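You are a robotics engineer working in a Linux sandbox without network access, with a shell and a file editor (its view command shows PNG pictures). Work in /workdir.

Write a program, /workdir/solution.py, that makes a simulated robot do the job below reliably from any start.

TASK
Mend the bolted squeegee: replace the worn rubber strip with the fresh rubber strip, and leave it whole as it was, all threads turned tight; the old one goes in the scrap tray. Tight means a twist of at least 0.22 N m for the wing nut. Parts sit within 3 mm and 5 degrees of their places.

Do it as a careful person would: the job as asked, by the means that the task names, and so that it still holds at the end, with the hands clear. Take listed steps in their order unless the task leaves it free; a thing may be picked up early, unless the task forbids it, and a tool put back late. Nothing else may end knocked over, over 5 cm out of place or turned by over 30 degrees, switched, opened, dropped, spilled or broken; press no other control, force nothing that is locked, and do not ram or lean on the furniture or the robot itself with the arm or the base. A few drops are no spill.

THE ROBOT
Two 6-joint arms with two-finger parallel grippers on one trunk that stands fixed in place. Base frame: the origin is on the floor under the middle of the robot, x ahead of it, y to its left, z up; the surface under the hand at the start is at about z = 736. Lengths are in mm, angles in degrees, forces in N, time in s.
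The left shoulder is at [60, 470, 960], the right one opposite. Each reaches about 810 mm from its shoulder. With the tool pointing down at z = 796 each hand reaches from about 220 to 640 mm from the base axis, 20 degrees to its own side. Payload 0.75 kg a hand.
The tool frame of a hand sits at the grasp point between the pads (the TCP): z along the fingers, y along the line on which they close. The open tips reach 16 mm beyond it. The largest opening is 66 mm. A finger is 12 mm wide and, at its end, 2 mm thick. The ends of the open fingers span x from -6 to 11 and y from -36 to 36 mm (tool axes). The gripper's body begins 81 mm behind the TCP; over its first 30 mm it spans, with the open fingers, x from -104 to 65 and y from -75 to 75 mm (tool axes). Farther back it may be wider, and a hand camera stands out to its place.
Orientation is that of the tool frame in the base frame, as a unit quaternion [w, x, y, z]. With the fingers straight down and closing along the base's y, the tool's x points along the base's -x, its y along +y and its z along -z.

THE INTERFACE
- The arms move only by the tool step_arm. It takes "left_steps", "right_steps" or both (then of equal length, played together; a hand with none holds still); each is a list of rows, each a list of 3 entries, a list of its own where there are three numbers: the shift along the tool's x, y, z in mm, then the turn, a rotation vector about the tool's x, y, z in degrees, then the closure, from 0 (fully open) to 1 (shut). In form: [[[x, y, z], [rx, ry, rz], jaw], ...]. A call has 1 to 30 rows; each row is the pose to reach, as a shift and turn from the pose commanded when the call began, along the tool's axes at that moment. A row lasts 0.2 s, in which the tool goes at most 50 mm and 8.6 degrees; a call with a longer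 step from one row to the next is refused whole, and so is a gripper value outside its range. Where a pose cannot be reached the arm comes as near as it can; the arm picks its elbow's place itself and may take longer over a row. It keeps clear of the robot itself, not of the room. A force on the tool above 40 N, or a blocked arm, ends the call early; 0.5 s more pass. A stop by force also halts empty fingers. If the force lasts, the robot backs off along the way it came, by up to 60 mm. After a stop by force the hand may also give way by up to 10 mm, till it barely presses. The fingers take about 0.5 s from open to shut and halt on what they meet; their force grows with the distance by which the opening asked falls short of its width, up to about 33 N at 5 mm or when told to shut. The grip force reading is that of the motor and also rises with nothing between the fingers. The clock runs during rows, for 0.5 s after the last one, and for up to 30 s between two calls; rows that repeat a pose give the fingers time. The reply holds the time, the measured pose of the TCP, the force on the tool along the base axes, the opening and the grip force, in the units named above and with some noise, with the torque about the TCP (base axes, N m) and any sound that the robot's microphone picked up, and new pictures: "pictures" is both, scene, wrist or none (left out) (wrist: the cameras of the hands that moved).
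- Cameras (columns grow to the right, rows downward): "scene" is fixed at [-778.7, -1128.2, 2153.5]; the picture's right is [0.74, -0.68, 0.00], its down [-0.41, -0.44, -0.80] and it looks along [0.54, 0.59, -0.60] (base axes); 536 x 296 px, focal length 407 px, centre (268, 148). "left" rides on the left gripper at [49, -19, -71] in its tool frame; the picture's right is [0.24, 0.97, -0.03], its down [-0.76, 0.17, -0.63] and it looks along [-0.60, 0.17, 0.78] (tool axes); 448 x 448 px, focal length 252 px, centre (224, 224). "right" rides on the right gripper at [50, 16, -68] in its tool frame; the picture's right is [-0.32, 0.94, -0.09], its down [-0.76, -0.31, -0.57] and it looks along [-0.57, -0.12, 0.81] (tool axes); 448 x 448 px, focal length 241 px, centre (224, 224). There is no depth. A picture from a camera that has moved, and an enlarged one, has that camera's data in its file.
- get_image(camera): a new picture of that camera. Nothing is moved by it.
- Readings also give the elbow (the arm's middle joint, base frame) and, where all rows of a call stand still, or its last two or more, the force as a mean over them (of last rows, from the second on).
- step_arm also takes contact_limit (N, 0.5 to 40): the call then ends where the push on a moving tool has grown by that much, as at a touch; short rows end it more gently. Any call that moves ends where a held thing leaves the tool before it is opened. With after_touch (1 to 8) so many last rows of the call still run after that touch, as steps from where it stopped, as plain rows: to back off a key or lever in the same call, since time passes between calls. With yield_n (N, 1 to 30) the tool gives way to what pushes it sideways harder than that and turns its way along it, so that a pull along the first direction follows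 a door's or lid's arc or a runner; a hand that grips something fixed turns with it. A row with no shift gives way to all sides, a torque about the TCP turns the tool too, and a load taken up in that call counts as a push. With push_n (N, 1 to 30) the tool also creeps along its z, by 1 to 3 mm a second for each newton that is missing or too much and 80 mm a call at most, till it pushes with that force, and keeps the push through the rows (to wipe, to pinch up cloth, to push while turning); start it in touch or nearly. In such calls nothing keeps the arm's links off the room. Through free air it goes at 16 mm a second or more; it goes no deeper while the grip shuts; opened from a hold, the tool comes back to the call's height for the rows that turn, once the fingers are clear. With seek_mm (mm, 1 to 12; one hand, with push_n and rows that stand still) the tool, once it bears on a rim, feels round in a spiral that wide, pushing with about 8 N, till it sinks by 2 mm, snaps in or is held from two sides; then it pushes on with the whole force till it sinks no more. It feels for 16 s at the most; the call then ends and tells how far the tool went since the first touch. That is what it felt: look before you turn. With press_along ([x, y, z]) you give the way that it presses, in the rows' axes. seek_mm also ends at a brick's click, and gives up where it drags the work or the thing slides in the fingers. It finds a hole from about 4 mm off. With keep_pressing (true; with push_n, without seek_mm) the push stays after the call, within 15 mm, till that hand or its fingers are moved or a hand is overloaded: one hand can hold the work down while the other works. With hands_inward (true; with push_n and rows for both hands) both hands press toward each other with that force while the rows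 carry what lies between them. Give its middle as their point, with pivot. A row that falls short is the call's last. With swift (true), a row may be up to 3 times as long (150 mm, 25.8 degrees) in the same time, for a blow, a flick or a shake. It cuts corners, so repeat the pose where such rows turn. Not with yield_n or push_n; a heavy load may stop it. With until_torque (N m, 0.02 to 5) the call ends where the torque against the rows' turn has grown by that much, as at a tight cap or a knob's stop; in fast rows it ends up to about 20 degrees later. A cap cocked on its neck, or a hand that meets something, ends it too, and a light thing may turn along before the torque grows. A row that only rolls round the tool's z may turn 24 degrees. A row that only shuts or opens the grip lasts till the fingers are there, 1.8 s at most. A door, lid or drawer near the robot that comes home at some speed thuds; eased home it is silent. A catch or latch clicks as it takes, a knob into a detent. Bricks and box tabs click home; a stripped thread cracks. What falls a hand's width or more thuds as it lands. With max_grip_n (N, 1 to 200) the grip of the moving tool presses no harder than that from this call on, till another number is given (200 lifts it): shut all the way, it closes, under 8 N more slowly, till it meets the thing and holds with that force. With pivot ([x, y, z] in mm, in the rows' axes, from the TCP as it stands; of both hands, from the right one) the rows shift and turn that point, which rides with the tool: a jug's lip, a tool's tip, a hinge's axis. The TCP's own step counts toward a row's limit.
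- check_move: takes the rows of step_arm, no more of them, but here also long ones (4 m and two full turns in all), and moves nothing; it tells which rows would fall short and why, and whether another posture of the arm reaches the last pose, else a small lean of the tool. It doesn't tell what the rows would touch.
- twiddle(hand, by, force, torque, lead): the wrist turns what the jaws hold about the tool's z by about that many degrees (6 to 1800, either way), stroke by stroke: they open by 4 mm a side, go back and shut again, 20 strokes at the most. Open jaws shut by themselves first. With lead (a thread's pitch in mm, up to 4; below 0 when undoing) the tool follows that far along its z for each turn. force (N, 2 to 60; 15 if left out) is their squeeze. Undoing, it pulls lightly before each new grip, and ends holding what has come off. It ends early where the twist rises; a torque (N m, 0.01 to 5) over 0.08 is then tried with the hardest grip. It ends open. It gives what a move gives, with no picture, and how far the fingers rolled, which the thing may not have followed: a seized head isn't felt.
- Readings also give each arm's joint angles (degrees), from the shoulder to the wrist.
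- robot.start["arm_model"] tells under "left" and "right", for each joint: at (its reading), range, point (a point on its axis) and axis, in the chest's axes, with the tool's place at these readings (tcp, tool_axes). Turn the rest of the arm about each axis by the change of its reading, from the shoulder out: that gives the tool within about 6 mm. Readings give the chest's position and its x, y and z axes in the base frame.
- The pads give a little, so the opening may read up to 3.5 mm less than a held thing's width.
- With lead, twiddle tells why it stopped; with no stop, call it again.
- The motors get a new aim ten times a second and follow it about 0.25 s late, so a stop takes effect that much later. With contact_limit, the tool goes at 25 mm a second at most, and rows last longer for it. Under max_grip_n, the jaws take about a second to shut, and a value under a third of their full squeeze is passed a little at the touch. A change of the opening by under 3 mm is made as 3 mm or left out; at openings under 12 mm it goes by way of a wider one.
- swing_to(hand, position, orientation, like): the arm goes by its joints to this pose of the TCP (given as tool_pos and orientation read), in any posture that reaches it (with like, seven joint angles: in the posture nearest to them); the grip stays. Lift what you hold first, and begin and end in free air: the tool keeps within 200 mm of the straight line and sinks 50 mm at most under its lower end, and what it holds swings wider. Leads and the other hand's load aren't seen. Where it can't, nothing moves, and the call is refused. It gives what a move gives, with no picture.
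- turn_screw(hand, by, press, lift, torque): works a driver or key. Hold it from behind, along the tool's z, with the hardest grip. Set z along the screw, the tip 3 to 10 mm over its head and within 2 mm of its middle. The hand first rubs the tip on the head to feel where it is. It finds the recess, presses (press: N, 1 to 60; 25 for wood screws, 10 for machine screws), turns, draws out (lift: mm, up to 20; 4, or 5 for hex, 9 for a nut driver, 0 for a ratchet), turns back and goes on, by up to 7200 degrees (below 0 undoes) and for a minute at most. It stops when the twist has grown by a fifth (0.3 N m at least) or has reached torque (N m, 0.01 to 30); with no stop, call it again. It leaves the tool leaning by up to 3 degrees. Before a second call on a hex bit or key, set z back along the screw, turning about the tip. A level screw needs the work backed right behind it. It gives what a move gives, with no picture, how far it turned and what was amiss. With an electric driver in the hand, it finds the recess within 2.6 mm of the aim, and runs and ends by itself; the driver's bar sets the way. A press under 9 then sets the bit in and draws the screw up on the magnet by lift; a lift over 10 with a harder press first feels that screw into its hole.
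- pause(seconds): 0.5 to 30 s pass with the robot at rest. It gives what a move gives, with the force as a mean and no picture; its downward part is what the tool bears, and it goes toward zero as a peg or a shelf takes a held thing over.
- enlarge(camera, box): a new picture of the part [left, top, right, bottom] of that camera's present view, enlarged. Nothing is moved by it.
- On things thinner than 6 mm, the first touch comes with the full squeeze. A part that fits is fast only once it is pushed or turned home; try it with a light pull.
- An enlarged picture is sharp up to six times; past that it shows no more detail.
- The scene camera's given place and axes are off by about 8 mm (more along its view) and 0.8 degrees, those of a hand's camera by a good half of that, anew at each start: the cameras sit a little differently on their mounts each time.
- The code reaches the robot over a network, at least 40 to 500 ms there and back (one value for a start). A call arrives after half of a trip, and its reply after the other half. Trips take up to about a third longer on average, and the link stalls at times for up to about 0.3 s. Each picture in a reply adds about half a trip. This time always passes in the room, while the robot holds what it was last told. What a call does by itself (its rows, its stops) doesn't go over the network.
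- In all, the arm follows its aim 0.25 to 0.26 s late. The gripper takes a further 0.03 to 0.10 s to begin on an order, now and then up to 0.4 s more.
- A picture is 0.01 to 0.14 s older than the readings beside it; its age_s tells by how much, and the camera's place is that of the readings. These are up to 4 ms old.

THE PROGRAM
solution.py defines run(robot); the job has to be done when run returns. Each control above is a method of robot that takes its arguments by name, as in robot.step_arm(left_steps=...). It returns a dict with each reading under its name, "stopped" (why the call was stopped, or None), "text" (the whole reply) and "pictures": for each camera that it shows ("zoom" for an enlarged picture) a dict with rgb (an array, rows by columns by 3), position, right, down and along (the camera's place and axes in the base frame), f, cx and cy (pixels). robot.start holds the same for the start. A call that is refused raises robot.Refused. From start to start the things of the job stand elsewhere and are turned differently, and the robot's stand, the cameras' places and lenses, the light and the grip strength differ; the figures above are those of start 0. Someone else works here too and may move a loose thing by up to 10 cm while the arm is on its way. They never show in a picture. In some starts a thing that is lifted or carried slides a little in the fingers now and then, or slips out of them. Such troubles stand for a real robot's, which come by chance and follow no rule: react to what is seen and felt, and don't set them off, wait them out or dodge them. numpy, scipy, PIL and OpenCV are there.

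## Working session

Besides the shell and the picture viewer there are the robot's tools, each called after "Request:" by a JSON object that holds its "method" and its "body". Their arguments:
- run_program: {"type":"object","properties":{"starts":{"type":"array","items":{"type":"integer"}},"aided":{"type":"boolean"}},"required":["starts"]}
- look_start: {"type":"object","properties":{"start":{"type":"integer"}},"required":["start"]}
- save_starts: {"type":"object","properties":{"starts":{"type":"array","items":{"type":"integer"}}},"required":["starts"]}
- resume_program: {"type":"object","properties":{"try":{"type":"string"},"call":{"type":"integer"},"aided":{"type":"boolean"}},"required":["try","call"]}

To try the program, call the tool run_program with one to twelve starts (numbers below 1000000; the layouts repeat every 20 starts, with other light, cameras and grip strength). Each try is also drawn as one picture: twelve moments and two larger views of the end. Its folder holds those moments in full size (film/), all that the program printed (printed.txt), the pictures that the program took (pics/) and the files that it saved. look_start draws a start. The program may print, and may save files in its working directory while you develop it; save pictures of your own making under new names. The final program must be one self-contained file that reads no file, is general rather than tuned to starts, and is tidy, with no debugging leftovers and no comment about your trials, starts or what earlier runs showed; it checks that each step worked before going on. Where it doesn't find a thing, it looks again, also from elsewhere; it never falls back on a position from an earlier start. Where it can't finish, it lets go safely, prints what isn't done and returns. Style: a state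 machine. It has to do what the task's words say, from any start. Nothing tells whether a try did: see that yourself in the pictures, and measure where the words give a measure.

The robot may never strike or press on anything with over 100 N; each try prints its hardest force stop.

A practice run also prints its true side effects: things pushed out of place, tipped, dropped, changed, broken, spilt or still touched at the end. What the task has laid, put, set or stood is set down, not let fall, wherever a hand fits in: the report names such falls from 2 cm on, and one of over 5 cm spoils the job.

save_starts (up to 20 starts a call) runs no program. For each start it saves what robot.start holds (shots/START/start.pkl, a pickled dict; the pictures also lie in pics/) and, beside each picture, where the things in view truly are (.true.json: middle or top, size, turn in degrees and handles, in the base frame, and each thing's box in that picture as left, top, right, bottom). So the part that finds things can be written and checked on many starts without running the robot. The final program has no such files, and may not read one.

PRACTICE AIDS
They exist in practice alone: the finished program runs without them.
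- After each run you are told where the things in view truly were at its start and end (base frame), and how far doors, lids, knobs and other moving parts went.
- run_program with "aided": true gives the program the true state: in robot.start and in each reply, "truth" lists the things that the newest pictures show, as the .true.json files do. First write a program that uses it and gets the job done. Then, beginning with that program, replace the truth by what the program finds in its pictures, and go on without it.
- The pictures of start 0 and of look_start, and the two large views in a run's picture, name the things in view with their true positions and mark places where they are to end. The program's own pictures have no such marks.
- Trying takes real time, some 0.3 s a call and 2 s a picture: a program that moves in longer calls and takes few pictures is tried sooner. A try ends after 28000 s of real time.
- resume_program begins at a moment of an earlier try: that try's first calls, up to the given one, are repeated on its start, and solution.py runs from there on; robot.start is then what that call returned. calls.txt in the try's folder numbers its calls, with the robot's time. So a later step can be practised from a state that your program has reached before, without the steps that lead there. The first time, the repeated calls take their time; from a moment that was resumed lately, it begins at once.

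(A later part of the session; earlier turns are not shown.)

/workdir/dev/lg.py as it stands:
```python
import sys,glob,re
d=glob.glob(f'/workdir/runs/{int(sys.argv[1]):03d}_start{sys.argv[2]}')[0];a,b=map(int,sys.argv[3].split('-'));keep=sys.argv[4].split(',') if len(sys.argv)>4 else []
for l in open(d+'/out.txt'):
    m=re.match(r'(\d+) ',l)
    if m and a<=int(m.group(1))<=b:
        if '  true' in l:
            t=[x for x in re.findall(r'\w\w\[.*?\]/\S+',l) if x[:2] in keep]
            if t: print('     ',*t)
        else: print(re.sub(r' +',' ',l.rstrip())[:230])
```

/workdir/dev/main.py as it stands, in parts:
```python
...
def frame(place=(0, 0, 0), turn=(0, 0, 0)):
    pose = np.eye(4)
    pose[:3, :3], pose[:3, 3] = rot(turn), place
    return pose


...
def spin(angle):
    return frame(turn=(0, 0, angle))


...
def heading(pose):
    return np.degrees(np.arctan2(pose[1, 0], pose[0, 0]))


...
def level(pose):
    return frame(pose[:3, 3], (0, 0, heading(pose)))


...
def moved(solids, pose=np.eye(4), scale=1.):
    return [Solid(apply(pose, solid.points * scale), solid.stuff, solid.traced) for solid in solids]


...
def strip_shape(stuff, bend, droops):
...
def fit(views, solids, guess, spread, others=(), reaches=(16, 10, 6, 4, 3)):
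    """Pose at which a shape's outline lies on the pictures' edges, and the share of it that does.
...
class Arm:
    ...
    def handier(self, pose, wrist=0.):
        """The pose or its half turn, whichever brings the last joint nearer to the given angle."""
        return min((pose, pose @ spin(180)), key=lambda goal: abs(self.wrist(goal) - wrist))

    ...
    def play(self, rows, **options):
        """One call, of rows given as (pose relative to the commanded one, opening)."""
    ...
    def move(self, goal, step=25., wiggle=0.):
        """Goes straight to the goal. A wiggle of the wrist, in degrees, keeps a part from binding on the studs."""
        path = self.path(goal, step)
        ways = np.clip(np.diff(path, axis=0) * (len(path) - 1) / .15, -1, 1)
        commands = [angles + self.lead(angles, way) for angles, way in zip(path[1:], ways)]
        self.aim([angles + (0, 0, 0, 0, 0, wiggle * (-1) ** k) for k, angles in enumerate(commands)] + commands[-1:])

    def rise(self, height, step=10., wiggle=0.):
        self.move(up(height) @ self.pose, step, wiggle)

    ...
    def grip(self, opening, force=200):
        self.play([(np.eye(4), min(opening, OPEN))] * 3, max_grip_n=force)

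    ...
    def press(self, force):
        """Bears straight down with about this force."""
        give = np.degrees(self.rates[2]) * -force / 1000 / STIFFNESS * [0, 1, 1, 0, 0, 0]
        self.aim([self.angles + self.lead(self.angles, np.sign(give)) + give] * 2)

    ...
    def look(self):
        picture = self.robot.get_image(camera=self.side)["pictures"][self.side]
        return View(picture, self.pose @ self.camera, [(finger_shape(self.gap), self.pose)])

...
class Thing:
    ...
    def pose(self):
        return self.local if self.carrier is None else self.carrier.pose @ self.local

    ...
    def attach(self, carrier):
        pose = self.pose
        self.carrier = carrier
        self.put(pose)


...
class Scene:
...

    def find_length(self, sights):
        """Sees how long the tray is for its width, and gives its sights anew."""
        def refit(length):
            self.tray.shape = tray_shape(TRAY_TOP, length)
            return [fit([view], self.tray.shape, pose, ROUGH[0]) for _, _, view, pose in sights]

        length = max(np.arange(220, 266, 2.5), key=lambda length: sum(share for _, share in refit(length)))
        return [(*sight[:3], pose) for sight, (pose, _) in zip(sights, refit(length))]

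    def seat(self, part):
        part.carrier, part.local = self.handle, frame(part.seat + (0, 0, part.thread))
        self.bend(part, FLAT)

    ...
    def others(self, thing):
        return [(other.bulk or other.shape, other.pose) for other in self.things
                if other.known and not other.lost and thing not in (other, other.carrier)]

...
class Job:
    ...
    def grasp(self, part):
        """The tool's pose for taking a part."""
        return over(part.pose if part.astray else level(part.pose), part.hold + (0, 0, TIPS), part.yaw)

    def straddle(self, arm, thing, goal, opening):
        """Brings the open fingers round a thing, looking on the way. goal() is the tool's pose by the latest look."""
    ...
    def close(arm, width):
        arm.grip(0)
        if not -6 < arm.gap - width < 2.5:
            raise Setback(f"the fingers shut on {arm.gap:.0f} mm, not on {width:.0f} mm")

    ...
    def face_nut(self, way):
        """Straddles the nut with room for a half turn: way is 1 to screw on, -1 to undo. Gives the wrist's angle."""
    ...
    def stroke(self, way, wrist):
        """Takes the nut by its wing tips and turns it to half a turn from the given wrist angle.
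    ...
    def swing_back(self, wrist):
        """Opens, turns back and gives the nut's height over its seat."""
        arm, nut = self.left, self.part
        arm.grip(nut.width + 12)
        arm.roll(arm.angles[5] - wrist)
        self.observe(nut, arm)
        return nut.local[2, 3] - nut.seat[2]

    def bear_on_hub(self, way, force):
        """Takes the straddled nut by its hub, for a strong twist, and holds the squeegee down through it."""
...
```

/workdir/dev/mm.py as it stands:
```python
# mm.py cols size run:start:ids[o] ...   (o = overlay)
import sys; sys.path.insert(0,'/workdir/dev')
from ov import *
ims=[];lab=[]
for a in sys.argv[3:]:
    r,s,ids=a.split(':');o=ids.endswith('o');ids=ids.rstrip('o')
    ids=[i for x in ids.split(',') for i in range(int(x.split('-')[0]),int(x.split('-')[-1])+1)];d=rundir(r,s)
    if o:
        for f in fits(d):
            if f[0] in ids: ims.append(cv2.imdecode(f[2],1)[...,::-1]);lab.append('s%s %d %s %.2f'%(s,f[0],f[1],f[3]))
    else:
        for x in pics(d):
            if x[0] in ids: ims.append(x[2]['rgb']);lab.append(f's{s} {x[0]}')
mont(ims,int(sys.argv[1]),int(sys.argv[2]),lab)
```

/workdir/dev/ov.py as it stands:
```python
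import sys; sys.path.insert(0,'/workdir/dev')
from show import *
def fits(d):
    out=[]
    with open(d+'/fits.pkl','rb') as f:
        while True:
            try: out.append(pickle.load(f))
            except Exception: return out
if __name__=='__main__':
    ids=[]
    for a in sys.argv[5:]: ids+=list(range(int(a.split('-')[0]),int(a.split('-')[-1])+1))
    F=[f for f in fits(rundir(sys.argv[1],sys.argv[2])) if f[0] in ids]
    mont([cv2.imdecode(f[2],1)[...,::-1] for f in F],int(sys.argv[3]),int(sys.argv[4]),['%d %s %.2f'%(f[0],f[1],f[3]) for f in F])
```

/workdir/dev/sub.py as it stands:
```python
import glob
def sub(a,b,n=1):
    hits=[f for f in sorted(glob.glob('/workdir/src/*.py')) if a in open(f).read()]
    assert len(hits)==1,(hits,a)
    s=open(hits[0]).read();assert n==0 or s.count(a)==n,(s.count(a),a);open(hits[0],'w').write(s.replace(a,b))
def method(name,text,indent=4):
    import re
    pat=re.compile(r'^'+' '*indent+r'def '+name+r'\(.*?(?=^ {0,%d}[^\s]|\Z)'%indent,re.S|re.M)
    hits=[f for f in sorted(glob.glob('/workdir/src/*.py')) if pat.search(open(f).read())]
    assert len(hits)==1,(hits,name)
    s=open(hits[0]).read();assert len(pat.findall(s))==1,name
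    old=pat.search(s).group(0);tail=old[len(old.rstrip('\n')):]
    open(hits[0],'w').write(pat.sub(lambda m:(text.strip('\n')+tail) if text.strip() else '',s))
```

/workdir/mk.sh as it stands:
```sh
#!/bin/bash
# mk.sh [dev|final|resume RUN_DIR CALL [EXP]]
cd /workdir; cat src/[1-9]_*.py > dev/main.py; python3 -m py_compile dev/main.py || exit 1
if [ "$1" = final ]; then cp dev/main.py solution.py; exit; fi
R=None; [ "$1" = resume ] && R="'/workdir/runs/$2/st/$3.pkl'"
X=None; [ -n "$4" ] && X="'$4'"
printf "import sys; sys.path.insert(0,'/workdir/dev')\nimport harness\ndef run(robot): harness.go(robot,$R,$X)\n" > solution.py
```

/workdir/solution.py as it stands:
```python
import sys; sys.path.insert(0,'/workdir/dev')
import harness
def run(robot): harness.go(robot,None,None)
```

```bash
cd /workdir && ./mk.sh resume 030_start24 1012 e5; python3 dev/lg.py 30 24 1185-1214 wi | cut -c1-130
```

```text
1186 l settle 3 [-0.2 -0.2 -0.1 0.4 -0.9 0.1]
      wi[363, 127, 778]/-105/0 wi[325, 182, 778]/-106/0 wi[288, 236, 794]/-7/1
1187 SEE wing nut 0.82 [279.9 231.8 779.8] h -98.5 d [-0. -0. -0. -0. -0. -0.1] loc [ 0. 0.5 24.4]
1187 SEE squeegee 0.96 [316.9 176.3 736.9] h -146.4 d [ 0.3 -0.3 0. -0.2 0.5 0. ]
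1192 l settle 5 [-0.4 -0. -0.2 0.3 -0.4 0.1]
1193 l move [280.7 231.4 801.1] err [-0.4 -1. 0.5 -0.1 -0.1 0.1] q5 125
1203 l settle 10 [-0.8 0.6 0.1 0.5 -0.1 0.1]
1204 l move [280.7 231.4 799.1] err [-1.6 -0.5 -0.2 0.1 0.1 -0.1] q5 126
1205 l move [280.7 231.4 797.1] err [-0.8 -0.8 -1.3 0.2 0.1 0.2] q5 125
1206 l move [280.7 231.4 795.1] err [-0.3 0.2 -2.5 0.2 0. -0.1] q5 126
1207 press 4.0 [278.7 232.3 796.1]
1209 roll 265 q5 -139 tw 0.08 0.10 [278.6 234.9 793.7] 31.1
1210 press 0 [278.8 235.4 793.7]
1211 l grip 44 44.0
1212 l move [279. 235.7 823.8] err [-0.3 0. 1. -0.1 -0. 0.3] q5 -139
      wi[363, 127, 778]/-105/0 wi[326, 182, 778]/-106/0 wi[313, 241, 768]/109/126
1213 SEE squeegee 0.74 [317.3 176.5 736.3] h -146.8 d [ 0.4 0.2 -0.6 -0.3 0.2 -0.4]
1213 SEE wing nut 0.09 FAIL [281.2 231.9 770. ] h -125.8 d [-0. -0.2 -0. 0. 0. 1. ] loc [ 0. -66.2 33.8]
1214 SEE squeegee 0.56 FAIL [315.6 175.9 735. ] h -147.0 d [-1.7 -0.6 -1.3 0.1 -0.1 -0.1]
1214 SEE squeegee 0.58 [315.8 176. 735.3] h -147.0 d [-1.5 -0.5 -1. 0.1 -0.2 -0.1]
1214 SEE wing nut 0.05 FAIL [280.2 230.7 768.6] h -146.9 d [ 0.6 -0.8 -0.4 0. 0. 0. ] loc [ 0. -66.2 33.8]
1214 !!! SETBACK fit_on the wing nut is not where it was
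1214 === STATE give_up wing nut
```

Request:
{"method": "resume_program", "body": {"try": "030_start24", "call": 1012, "aided": true}}

```text
start 24: the program ran to its end; ended at 1730 s after 114 calls; force stops 0; side effects: the hand isn't clear of sq handle; picture: runs/031_start24/film.png
truly, at the start (base frame, mm): bolted squeegee middle [380.0, 146.0, 760.0], turned -84.0 degrees; fresh rubber strip middle [417.0, 387.0, 762.0], turned -93.0 degrees; clamp bar middle [352.0, 143.0, 764.0], turned -84.0 degrees; wing nut middle [345.0, 209.0, 778.0], turned -84.0 degrees; wing nut middle [352.0, 143.0, 778.0], turned 74.0 degrees; wing nut middle [359.0, 77.0, 778.0], turned -84.0 degrees; worn rubber strip middle [341.0, 142.0, 756.0], turned -84.0 degrees; scrap top [459.0, -194.0, 744.0], turned -106.0 degrees; squeegee parts board middle [516.0, 381.0, 750.0], turned -93.0 degrees; scrap tray middle [459.0, -194.0, 755.0], turned -106.0 degrees; leaflet middle [781.0, 123.0, 873.0], turned -93.0 degrees
truly, at the end (base frame, mm): bolted squeegee middle [306.0, 158.0, 759.0], turned 137.0 degrees; fresh rubber strip middle [332.0, 187.0, 756.0], turned 137.0 degrees; clamp bar middle [325.0, 179.0, 764.0], turned 137.0 degrees; wing nut middle [374.0, 134.0, 778.0], turned -92.0 degrees; wing nut middle [325.0, 179.0, 778.0], turned -84.0 degrees; wing nut middle [577.0, 300.0, 761.0], turned -93.0 degrees; worn rubber strip middle [457.0, -195.0, 749.0], turned 75.0 degrees; scrap top [456.0, -193.0, 744.0], turned -105.0 degrees; squeegee parts board middle [516.0, 381.0, 750.0], turned -93.0 degrees; scrap tray middle [456.0, -193.0, 755.0], turned -105.0 degrees
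main.Setback: the wing nut is not where it was
```

```bash
cd /workdir && grep '^LIM\|^H\|^STOP\|Error' runs/031_start24/out.txt | cut -c1-220
```

```text
LIM 0.03 q5 -138 0.14
H 6.553791417005641 -4.795052120340974
LIM 0.05 q5 -139 -0.02
H 6.150659352237426 -5.594335321254855
LIM 0.08 q5 -138 0.08
H 5.502657713104213 -6.5815838718943835
LIM 0.03 q5 -138 0.08
H 5.309882927834792 -6.963084415243939
LIM 0.05 q5 -135 0.17
H 4.686060878504577 -7.068548308403832
LIM 0.08 q5 -138 0.13
H 4.071923554761497 -7.030477979250538
LIM 0.03 q5 -133 0.1
H 3.4840114541788125 -7.216955416851688
LIM 0.05 q5 -133 0.11
H 3.1570548227289237 -7.476814054363786
LIM 0.08 q5 -133 0.06
H 3.044028930249169 -7.663887522564493
LIM 0.03 q5 -132 0.02
H 2.7020677743754504 -8.090885855778474
LIM 0.05 q5 -130 0.12
H 1.9919747493917157 -8.236413962470513
STOP stopped in row 4 (left hand): the torque grew by the amount asked; the commanded pose is now the measured one
LIM 0.08 q5 1 -0.05
H 1.8823658111035684 -10.236772820635748
```

```bash
cd /workdir && grep -o '^[0-9]* .* bo\[[^ ]* [^ ]* [^ ]*' runs/030_start25/out.txt | awk '{k=$(NF-2)$(NF-1)$NF; if(k!=l && $1>700 && $1<900) print $1,k; l=k}' | tr '\n' ';'; echo; python3 dev/lg.py 30 25 735-860 | grep 'STATE\|SETB' | tr '\n' ';'; python3 dev/lg.py 30 36 845-872 bo | cut -c1-100
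```

```text
708 bo[374,213,770]/-74/0;730 bo[375,213,770]/-73/0;755 bo[375,214,770]/-72/0;760 bo[371,212,777]/-74/10;769 bo[307,81,770]/-99/0;881 bo[348,81,770]/-100/0;
742 === STATE pick worn strip;762 === STATE hand_over worn strip;770 !!! SETBACK hand_over the worn strip is not where it was;770 === STATE recover worn strip;774 === STATE park worn strip;784 === STATE pick worn strip;806 === STATE hand_over worn strip;824 === STATE scrap worn strip;835 === STATE pick fresh strip;848 === STATE fit_on fresh strip;854 !!! SETBACK fit_on the squeegee is not where it was;854 === STATE recover fresh strip;859 === STATE park fresh strip;845 l grip 49 48.4
846 roll -179 q5 55 tw -0.07 -0.12 [290.6 319.6 801.6] 48.4
      bo[343, 273, 767]/-68/0
847 SEE squeegee 0.80 [317. 250.3 743.3] h 20.2 d [-0.6 1.5 -0. 0.1 -0.2 -0.2]
847 SEE wing nut 0.86 [290.7 320.4 777.1] h 21.3 d [-0.3 -0.3 -0.5 0. 0. -4.1] loc [-0.4 75. 33.7]
848 l grip 0 35.4
849 press 4.0 [290.4 319.6 801.7]
850 roll 180 q5 -123 tw 0.00 0.10 [290.4 320.1 800.6] 35.4
851 press 0 [290.3 320.1 800.4]
852 l grip 49 48.4
853 roll -179 q5 55 tw -0.04 -0.10 [290.4 319.7 800.6] 48.4
      bo[342, 273, 767]/-67/0
854 SEE squeegee 0.80 [315.9 250.2 743.2] h 20.3 d [-0.8 0.2 -0.2 0.1 -0.2 0.1]
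854 SEE wing nut 0.89 [289.4 320.2 776.4] h 22.9 d [-0.3 -0.4 -0.6 0. 0.1 1.6] loc [-0.4 74.8 33.1]
855 l grip 0 35.4
856 press 4.0 [290.6 320.2 800.7]
857 roll 180 q5 -123 tw 0.15 0.18 [288.6 320.1 800. ] 35.4
858 press 0 [288.7 320.1 799.8]
859 l grip 49 48.4
860 roll -179 q5 55 tw -0.04 -0.08 [288.7 319.8 799.8] 48.4
      bo[342, 273, 767]/-68/0
861 SEE squeegee 0.81 [315.4 250.6 743.4] h 20.1 d [-0.2 0.9 0.2 0.1 -0.2 -0.2]
861 SEE wing nut 0.89 [289.1 320.7 776. ] h 23.9 d [-0.3 -0.4 -0.5 0. 0. 1.2] loc [-0.4 74.8 32.6]
862 l settle 1 [ 0.9 -0.2 0.8 -0.5 -0.6 -0.1]
863 roll -4 q5 57 tw -0.11 -0.10 [288.7 319.9 800.4] 48.4
864 l grip 0 35.4
865 press 4.0 [288.8 320.2 800.6]
867 roll 181 q5 -122 tw 0.42 0.44 [287.9 320.6 799.5] 35.4
868 press 0 [287.8 320.6 799.3]
869 l grip 49 48.4
870 roll -178 q5 56 tw 0.03 0.02 [287.6 321.1 799.4] 48.4
      bo[319, 258, 767]/-85/0
871 SEE squeegee 0.09 FAIL [314.4 253.9 743.3] h 19.8 d [-0.6 3.6 -0. 0. -0. -0.4]
871 SEE squeegee 0.73 [289.8 245.6 743.3] h 2.5 d [ 0.4 0. -0. -0.2 -0.1 2.3]
871 SEE wing nut 0.87 [286.1 320.1 775.2] h 26.7 d [-0.4 -0.7 -0.5 -0. 0. 0.4] loc [-0.4 74.5 32.1]
872 roll -95 q5 150 tw 0.06 -0.05 [287.7 320.7 799.4] 48.4
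```

```bash
cd /workdir && python3 dev/lg.py 30 25 745-769 bo,wo | cut -c1-130; python3 dev/mm.py 3 448 30:25:755-762o 30:25:760
```

```text
745 l move [327.3 225.2 809. ] err [ 1.3 -0.6 0.8 -0.3 -0.1 0. ] q5 -34
      bo[375, 213, 770]/-73/0 wo[335, 201, 766]/-73/0
746 SEE squeegee 0.89 [345.4 204.6 749.6] h 16.5 d [-0.5 0.5 0.4 0.1 -0.2 -0.1]
747 l move [326.8 225.7 799.4] err [ 0.7 -0. 0.2 -0.2 -0.1 -0.2] q5 -34
748 l move [326.8 225.7 779.4] err [ 0.5 -0.2 -0.3 -0.2 -0.1 -0.2] q5 -34
      bo[375, 213, 770]/-73/0 wo[335, 201, 766]/-73/0
749 SEE squeegee 0.84 [345.4 204.8 749.7] h 16.6 d [-0. 0.2 0.1 0. -0. 0.1]
750 l grip 0 46.8
751 l move [326.1 227.3 783.6] err [ 0.5 -0.3 0.9 -0.1 -0.1 0.6] q5 -38
754 l move [326.1 227.3 800.4] err [-1. 0.5 0.8 -0.2 -0.2 -0.8] q5 -36
      bo[375, 214, 770]/-72/0 wo[336, 201, 780]/-72/8
755 SEE squeegee 0.88 [346.3 205.6 749.5] h 17.6 d [ 0.9 0.7 -0.3 0.1 0.1 0.9]
759 l move [326.1 227.3 821.2] err [-0.3 0.4 0.7 -0.1 -0.2 1.1] q5 -38
      bo[371, 212, 777]/-74/10 wo[334, 202, 801]/-74/9
760 SEE squeegee 0.73 [342.6 204.9 749.3] h 15.8 d [-3.7 -0.7 -0.1 -0. -0. -1.8]
      bo[371, 212, 777]/-74/10 wo[334, 201, 801]/-74/9
      bo[371, 212, 777]/-74/10 wo[334, 201, 801]/-74/9
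762 SEE worn strip 0.58 FAIL [345.4 204.3 804.2] h 15.8 d [ 0.2 0. -0.2 -0.6 1.2 0.3] loc [-26. 12.1 17.6]
762 SEE worn strip 0.59 [345.4 204.3 804.1] h 15.8 d [ 0.2 0. -0.2 -0.7 1.4 0.3] loc [-26. 12.3 17.8]
762 === STATE hand_over worn strip
763 r grip 66 66.0
764 r move [ 300. -330. 998.8] err [1.3 0.6 1. 0.1 0.1 0.1] q5 32
765 l move [326.3 226.9 848.8] err [-0.1 0.4 0.9 -0.2 -0.3 0. ] q5 -38
766 l move [350. 120. 928.8] err [-0. -1.7 2.9 -0.4 -0.2 -0.1] q5 -28
767 l move [350. 120. 928.8] err [-0.7 -0.2 0.3 -0.3 0.3 0.2] q5 -69
768 l move [350. 0. 928.8] err [ 0.6 1. -0.1 -0.3 -0. 0.1] q5 -65
      bo[307, 81, 770]/-99/0 wo[346, -64, 930]/-62/90
769 SEE worn strip 0.35 FAIL [375.4 -17.4 918.3] h -101.2 d [ 0.1 1.3 1.7 0.4 -0.3 -1.7] loc [-26. 12.3 17.8]
769 SEE worn strip 0.37 FAIL [375.6 -15.3 919. ] h 77.6 d [ 0.2 3.4 2.5 4. -1. -0. ] loc [-26. 12.3 17.8]
```

View /workdir/pics/m.png

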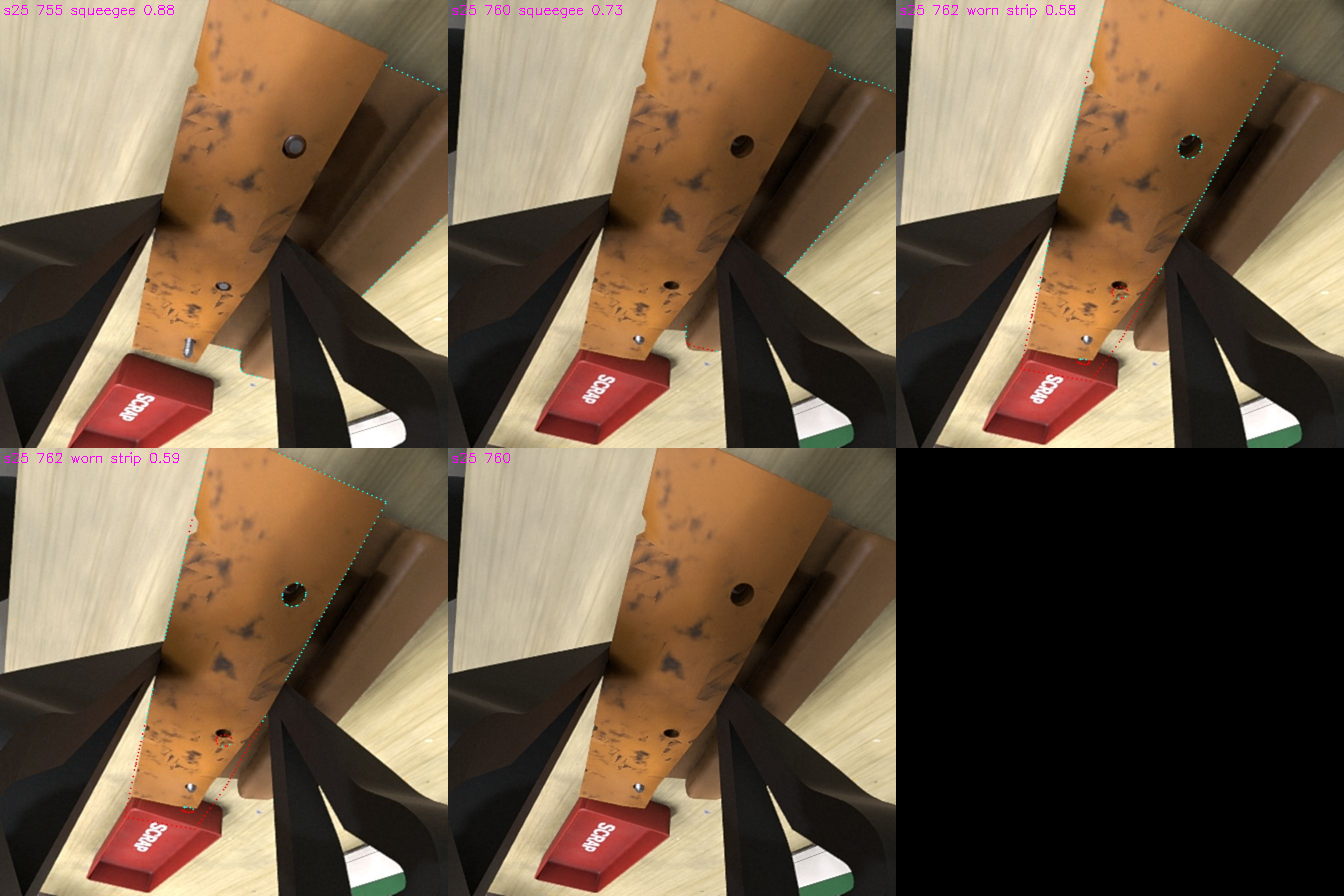

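```bash
cd /workdir && cat > dev/p1.py <<'E'
from sub import *
sub('''    def find_length(self, sights):''','''    def droop(self, part, view, side):
        """How far one end of a held strip is bent down."""
        def share(droop):
            solids = strip_shape(part.shape[0].stuff, self.bend_at, (droop, droop))
            for solid in solids:
                solid.traced = solid.middle[1] * side > 10
            return fit([view], moved(solids, scale=self.scale), part.pose, (1, .7, .7, .3, 3, 2), self.others(part), (5, 4, 3))[1]

        return max(range(0, 31, 3), key=share)

    def find_length(self, sights):''')
E
cd dev && python3 p1.py && cd .. && cat > dev/e5.py <<'E'
from main import *
def go(j,R):
    s,L=j.scene,j.left
    j.part=w=s.worn
    for y,lean,amp,dy in TR:
        w.hold[1]=y*s.scale
        off=inv(j.grasp(w))@L.handier(j.grasp(w))@frame((-4.5,0,0))
        j.straddle(L,w,lambda:j.grasp(w)@off,w.width+14);j.close(L,w.width);T0=L.pose
        piv=level(w.pose)@frame((0,100*np.sign(y)*s.scale,0))
        T1=piv@frame(turn=(-lean*np.sign(y),0,0))@inv(piv)@T0
        w.attach(L);Y=s.handle.pose[:3,1]
        L.move(T1,.3,amp)
        out=[]
        for h in (5,10,15,20):
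            L.move(frame(Y*dy*h/20+(0,0,h))@T1,.3,amp)
            v=L.look();d=[s.droop(w,v,k) for k in(-1,1)];out.append(d)
            if max(d)>20: break
        print('TRIAL',y,lean,amp,dy,out)
        L.move(T1,1.,2);L.move(T0,1.,2);s.seat(w)
        L.grip(58);L.rise(30)
TR=[(30.5,3.5,4,0),(30.5,3.5,4,-5),(30.5,3.5,4,5),(0,0,4,0),(30.5,5,4,0)]*3
E
./mk.sh resume 030_start25 742 e5
```

```text
(no output)
```

Request:
{"method": "resume_program", "body": {"try": "030_start25", "call": 742}}

```text
start 25: the simulator could not run this start; take another
```

```bash
cd /workdir && grep '^TRIAL\|Error' runs/032_start25/out.txt | cut -c1-220
```

```text
grep: runs/032_start25/out.txt: No such file or directory
```

Request:
{"method": "resume_program", "body": {"try": "030_start25", "call": 742, "aided": true}}

```text
start 25: the program ran to its end; ended at 1476 s after 284 calls; force stops 0; side effects: none; picture: runs/033_start25/film.png
truly, at the start (base frame, mm): bolted squeegee middle [380.0, 206.0, 770.0], turned -73.0 degrees; fresh rubber strip middle [293.0, 453.0, 772.0], turned -85.0 degrees; clamp bar middle [352.0, 198.0, 775.0], turned -73.0 degrees; wing nut middle [332.0, 264.0, 789.0], turned -73.0 degrees; wing nut middle [352.0, 198.0, 790.0], turned 51.0 degrees; wing nut middle [372.0, 132.0, 790.0], turned -31.0 degrees; worn rubber strip middle [341.0, 194.0, 766.0], turned -73.0 degrees; scrap top [415.0, -68.0, 754.0], turned -83.0 degrees; scrap tray middle [415.0, -68.0, 764.0], turned -83.0 degrees; squeegee parts board middle [396.0, 462.0, 760.0], turned -85.0 degrees; leaflet middle [708.0, 237.0, 883.0], turned -87.0 degrees
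truly, at the end (base frame, mm): bolted squeegee middle [390.0, 217.0, 770.0], turned -73.0 degrees; fresh rubber strip middle [293.0, 453.0, 772.0], turned -85.0 degrees; clamp bar middle [366.0, 459.0, 773.0], turned -85.0 degrees; worn rubber strip middle [351.0, 204.0, 766.0], turned -73.0 degrees; scrap top [415.0, -68.0, 754.0], turned -83.0 degrees; squeegee parts board middle [396.0, 462.0, 760.0], turned -85.0 degrees; scrap tray middle [415.0, -68.0, 764.0], turned -83.0 degrees; leaflet middle [708.0, 237.0, 883.0], turned -87.0 degrees
1026 l move [343.3 229.7 810.4] err [-0.3  0.1 -0.9 -0.1 -0.
```

```bash
cd /workdir && ls runs; grep '^TRIAL\|Error' $(ls -d runs/03[2-9]_start25 | tail -1)/out.txt | cut -c1-220
```

```text
024_start1
024_start14
024_start16
024_start19
024_start6
024_start8
028_start21
028_start26
028_start28
028_start34
028_start36
028_start39
030_start21
030_start22
030_start23
030_start24
030_start25
030_start27
030_start29
030_start34
030_start36
030_start39
031_start24
032_start25
033_start25
TRIAL 30.5 3.5 4 0 [[9, 0], [24, 0]]
TRIAL 30.5 3.5 4 -5 [[3, 0], [24, 0]]
TRIAL 30.5 3.5 4 5 [[6, 0], [21, 0]]
TRIAL 0 0 4 0 [[6, 6], [6, 6], [6, 6], [9, 6]]
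TRIAL 30.5 5 4 0 [[12, 0], [24, 0]]
TRIAL 30.5 3.5 4 0 [[18, 0], [9, 0], [21, 0]]
TRIAL 30.5 3.5 4 -5 [[3, 0], [15, 0], [15, 0], [18, 0]]
TRIAL 30.5 3.5 4 5 [[6, 0], [9, 0], [9, 0], [24, 0]]
TRIAL 0 0 4 0 [[3, 6], [9, 6], [6, 9], [6, 6]]
TRIAL 30.5 5 4 0 [[12, 0], [27, 0]]
TRIAL 30.5 3.5 4 0 [[21, 0]]
TRIAL 30.5 3.5 4 -5 [[18, 0], [21, 0]]
TRIAL 30.5 3.5 4 5 [[6, 0], [9, 0], [9, 0], [15, 0]]
TRIAL 0 0 4 0 [[6, 6], [9, 6], [6, 9], [6, 6]]
TRIAL 30.5 5 4 0 [[27, 0]]
```

```bash
cd /workdir && grep 'STATE pick worn' runs/030_start24/out.txt runs/030_start34/out.txt; sed -i 's/^TR=.*/TR=[(30.5,3.5,4,0),(30.5,3.5,4,4),(0,0,4,0),(30.5,2,4,0),(0,0,6,0)]*3/' dev/e5.py; n=$(grep 'STATE pick worn' runs/030_start34/out.txt | head -1 | cut -d' ' -f1); ./mk.sh resume 030_start34 $n e5; rm -rf runs/032* runs/031* runs/033*
```

```text
runs/030_start24/out.txt:607 === STATE pick worn strip
runs/030_start34/out.txt:595 === STATE pick worn strip
```

Request:
{"method": "resume_program", "body": {"try": "030_start34", "call": 595, "aided": true}}

```text
start 34: the program ran to its end; ended at 1493 s after 380 calls; force stops 0; side effects: the hand isn't clear of sq handle; picture: runs/034_start34/film.png
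truly, at the start (base frame, mm): bolted squeegee middle [352.0, 179.0, 751.0], turned -82.0 degrees; fresh rubber strip middle [237.0, 462.0, 753.0], turned -84.0 degrees; clamp bar middle [324.0, 175.0, 755.0], turned -82.0 degrees; wing nut middle [315.0, 240.0, 771.0], turned -87.0 degrees; wing nut middle [324.0, 175.0, 769.0], turned 62.0 degrees; wing nut middle [334.0, 110.0, 769.0], turned -82.0 degrees; worn rubber strip middle [313.0, 174.0, 747.0], turned -82.0 degrees; scrap top [352.0, -89.0, 736.0], turned -89.0 degrees; scrap tray middle [352.0, -89.0, 746.0], turned -89.0 degrees; squeegee parts board middle [335.0, 472.0, 741.0], turned -84.0 degrees; leaflet middle [643.0, 261.0, 865.0], turned -84.0 degrees
truly, at the end (base frame, mm): bolted squeegee middle [355.0, 183.0, 751.0], turned -81.0 degrees; fresh rubber strip middle [237.0, 462.0, 753.0], turned -84.0 degrees; clamp bar middle [306.0, 469.0, 753.0], turned -84.0 degrees; worn rubber strip middle [316.0, 177.0, 747.0], turned -81.0 degrees; scrap top [352.0, -89.0, 736.0], turned -89.0 degrees; scrap tray middle [352.0, -89.0, 746.0], turned -89.0 degrees; squeegee parts board middle [335.0, 472.0, 741.0], turned -84.0 degrees; leaflet middle [643.0, 261.0, 865.0], turned -84.0 degrees
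975 l move [317.3 175.  788.5] err [ 0.  -0.4  0.7 -0.3 -0.
```

```bash
cd /workdir && d=$(ls -dt runs/* | head -1); echo $d; grep '^TRIAL\|Error' $d/out.txt | cut -c1-220
```

```text
runs/034_start34
TRIAL 30.5 3.5 4 0 [[9, 0], [6, 0], [9, 0], [9, 0]]
TRIAL 30.5 3.5 4 4 [[6, 0], [9, 0], [6, 0], [9, 0]]
TRIAL 0 0 4 0 [[3, 3], [6, 6], [6, 6], [6, 9]]
TRIAL 30.5 2 4 0 [[6, 0], [6, 0], [9, 0], [6, 0]]
TRIAL 0 0 6 0 [[3, 3], [6, 6], [6, 9], [6, 6]]
TRIAL 30.5 3.5 4 0 [[9, 0], [9, 0], [9, 0], [6, 0]]
TRIAL 30.5 3.5 4 4 [[6, 0], [6, 0], [6, 0], [6, 0]]
TRIAL 0 0 4 0 [[3, 6], [6, 6], [6, 9], [6, 6]]
TRIAL 30.5 2 4 0 [[6, 0], [6, 0], [6, 0], [6, 0]]
TRIAL 0 0 6 0 [[3, 6], [6, 3], [6, 6], [6, 6]]
TRIAL 30.5 3.5 4 0 [[6, 0], [6, 0], [6, 0], [9, 0]]
TRIAL 30.5 3.5 4 4 [[6, 0], [6, 0], [6, 0], [9, 0]]
TRIAL 0 0 4 0 [[3, 6], [6, 9], [6, 6], [6, 6]]
TRIAL 30.5 2 4 0 [[6, 0], [9, 0], [9, 0], [6, 0]]
TRIAL 0 0 6 0 [[3, 3], [6, 9], [6, 9], [6, 9]]
```

```bash
cd /workdir && rm -rf runs/034*; cat > dev/e5.py <<'E'
from main import *
import main as M
def go(j,R):
    s,L=j.scene,j.left
    nut=j.part
    wrist=j.face_nut(1)
    roll=L.roll
    lim=[.04];st=[0]
    def r2(angle,step=23.5):
        if L.opening>0 or angle<0: return roll(angle,step)
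        angle=min(angle,179.9);q=L.angles[5];st[0]=0
        try: L.play([(spin(a),L.opening) for a in np.linspace(0,angle,int(angle/step)+2)[1:]],until_torque=lim[0])
        except Setback as e: st[0]=1
        print('LIM',lim[0],'stop',st[0],'turned',round(q-L.angles[5]),round(L.torque,2),L.pose[:3,3])
    L.roll=r2
    for k in range(15):
        j.stroke(1,wrist)
        print('H',j.swing_back(wrist),heading(s.handle.pose),heading(nut.local))
        if st[0]: break
    j.stroke(1,wrist);print('H',j.swing_back(wrist),heading(s.handle.pose),heading(nut.local))
    for t in (.15,.22,.28,.28,.34,.4):
        j.bear_on_hub(1,20);lim[0]=t
        print('Z',L.pose[:3,3])
        L.roll(87,3)
        L.press(0)
        print('H',j.swing_back(wrist),heading(s.handle.pose),heading(nut.local))
E
./mk.sh resume 030_start24 1012 e5
```

```text
(no output)
```

Request:
{"method": "resume_program", "body": {"try": "030_start24", "call": 1012, "aided": true}}

```text
start 24: the program ran to its end; ended at 1839 s after 187 calls; force stops 0; side effects: the hand isn't clear of sq handle; picture: runs/035_start24/film.png
truly, at the start (base frame, mm): bolted squeegee middle [380.0, 146.0, 760.0], turned -84.0 degrees; fresh rubber strip middle [417.0, 387.0, 762.0], turned -93.0 degrees; clamp bar middle [352.0, 143.0, 764.0], turned -84.0 degrees; wing nut middle [345.0, 209.0, 778.0], turned -84.0 degrees; wing nut middle [352.0, 143.0, 778.0], turned 74.0 degrees; wing nut middle [359.0, 77.0, 778.0], turned -84.0 degrees; worn rubber strip middle [341.0, 142.0, 756.0], turned -84.0 degrees; scrap top [459.0, -194.0, 744.0], turned -106.0 degrees; squeegee parts board middle [516.0, 381.0, 750.0], turned -93.0 degrees; scrap tray middle [459.0, -194.0, 755.0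], turned -106.0 degrees; leaflet middle [781.0, 123.0, 873.0], turned -93.0 degrees
truly, at the end (base frame, mm): bolted squeegee middle [341.0, 185.0, 760.0], turned -104.0 degrees; fresh rubber strip middle [303.0, 195.0, 756.0], turned -104.0 degrees; clamp bar middle [314.0, 192.0, 764.0], turned -104.0 degrees; wing nut middle [330.0, 257.0, 778.0], turned 27.0 degrees; wing nut middle [314.0, 192.0, 778.0], turned 26.0 degrees; wing nut middle [577.0, 301.0, 761.0], turned -93.0 degrees; worn rubber strip middle [457.0, -195.0, 749.0], turned 75.0 degrees; scrap top [456.0, -193.0, 744.0], turned -105.0 degrees; squeegee parts board middle [516.0, 382.0, 750.0], turned -94.0 degrees; scrap tray middle [456.0, -193.0, 755.0], turned -105.0 degrees
H 1.270495440776017 -15.351215836999796 -50.31983458319264
```

```bash
cd /workdir && d=$(ls -dt runs/* | head -1); echo $d; grep '^LIM\|^H\|^Z\|Error' $d/out.txt | cut -c1-220 | tail -26
```

```text
runs/035_start24
LIM 0.04 stop 0 turned 179 0.02 [319.8 171.6 787.2]
H 2.35929895229458 -7.371855146102685 8.282870133897994
LIM 0.04 stop 0 turned 180 0.03 [319.3 172.1 788.2]
H 1.9321473762395271 -7.460171017252579 8.938254991957914
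LIM 0.04 stop 1 turned 56 0.02 [319.8 173.2 788.1]
H 1.7817470316442723 -10.124902123403096 -42.55658470397349
LIM 0.04 stop 1 turned 2 0.1 [319.5 173.5 787.7]
H 1.6708564141945317 -8.867819986899951 -43.094889468015765
Z [321.2 175.7 785.4]
LIM 0.15 stop 1 turned 32 -0.03 [319.3 176.7 782.8]
H 1.672788444230605 -9.140266694762113 -44.658490712775645
Z [318.3 177.  787.1]
LIM 0.22 stop 1 turned 31 0.08 [317.3 178.  784.1]
H 1.477246770261445 -10.007579821435327 -45.07867253914383
Z [316.4 179.1 786.9]
LIM 0.28 stop 1 turned 33 0.06 [314.5 180.3 783.9]
H 1.5122759938145691 -10.97763368681975 -46.70558155739343
Z [313.6 182.6 785.5]
LIM 0.28 stop 1 turned 33 0.05 [312.2 183.3 782.5]
H 1.1121708531352397 -12.401425498988141 -48.81110819360783
Z [312.1 185.3 785.5]
LIM 0.34 stop 1 turned 31 0.03 [310.4 185.6 782.6]
H 1.23763468538084 -13.715448009552855 -49.32846943149165
Z [310.  187.1 786.1]
LIM 0.4 stop 1 turned 33 -0.02 [307.8 187.9 782.9]
H 1.270495440776017 -15.351215836999796 -50.31983458319264
```

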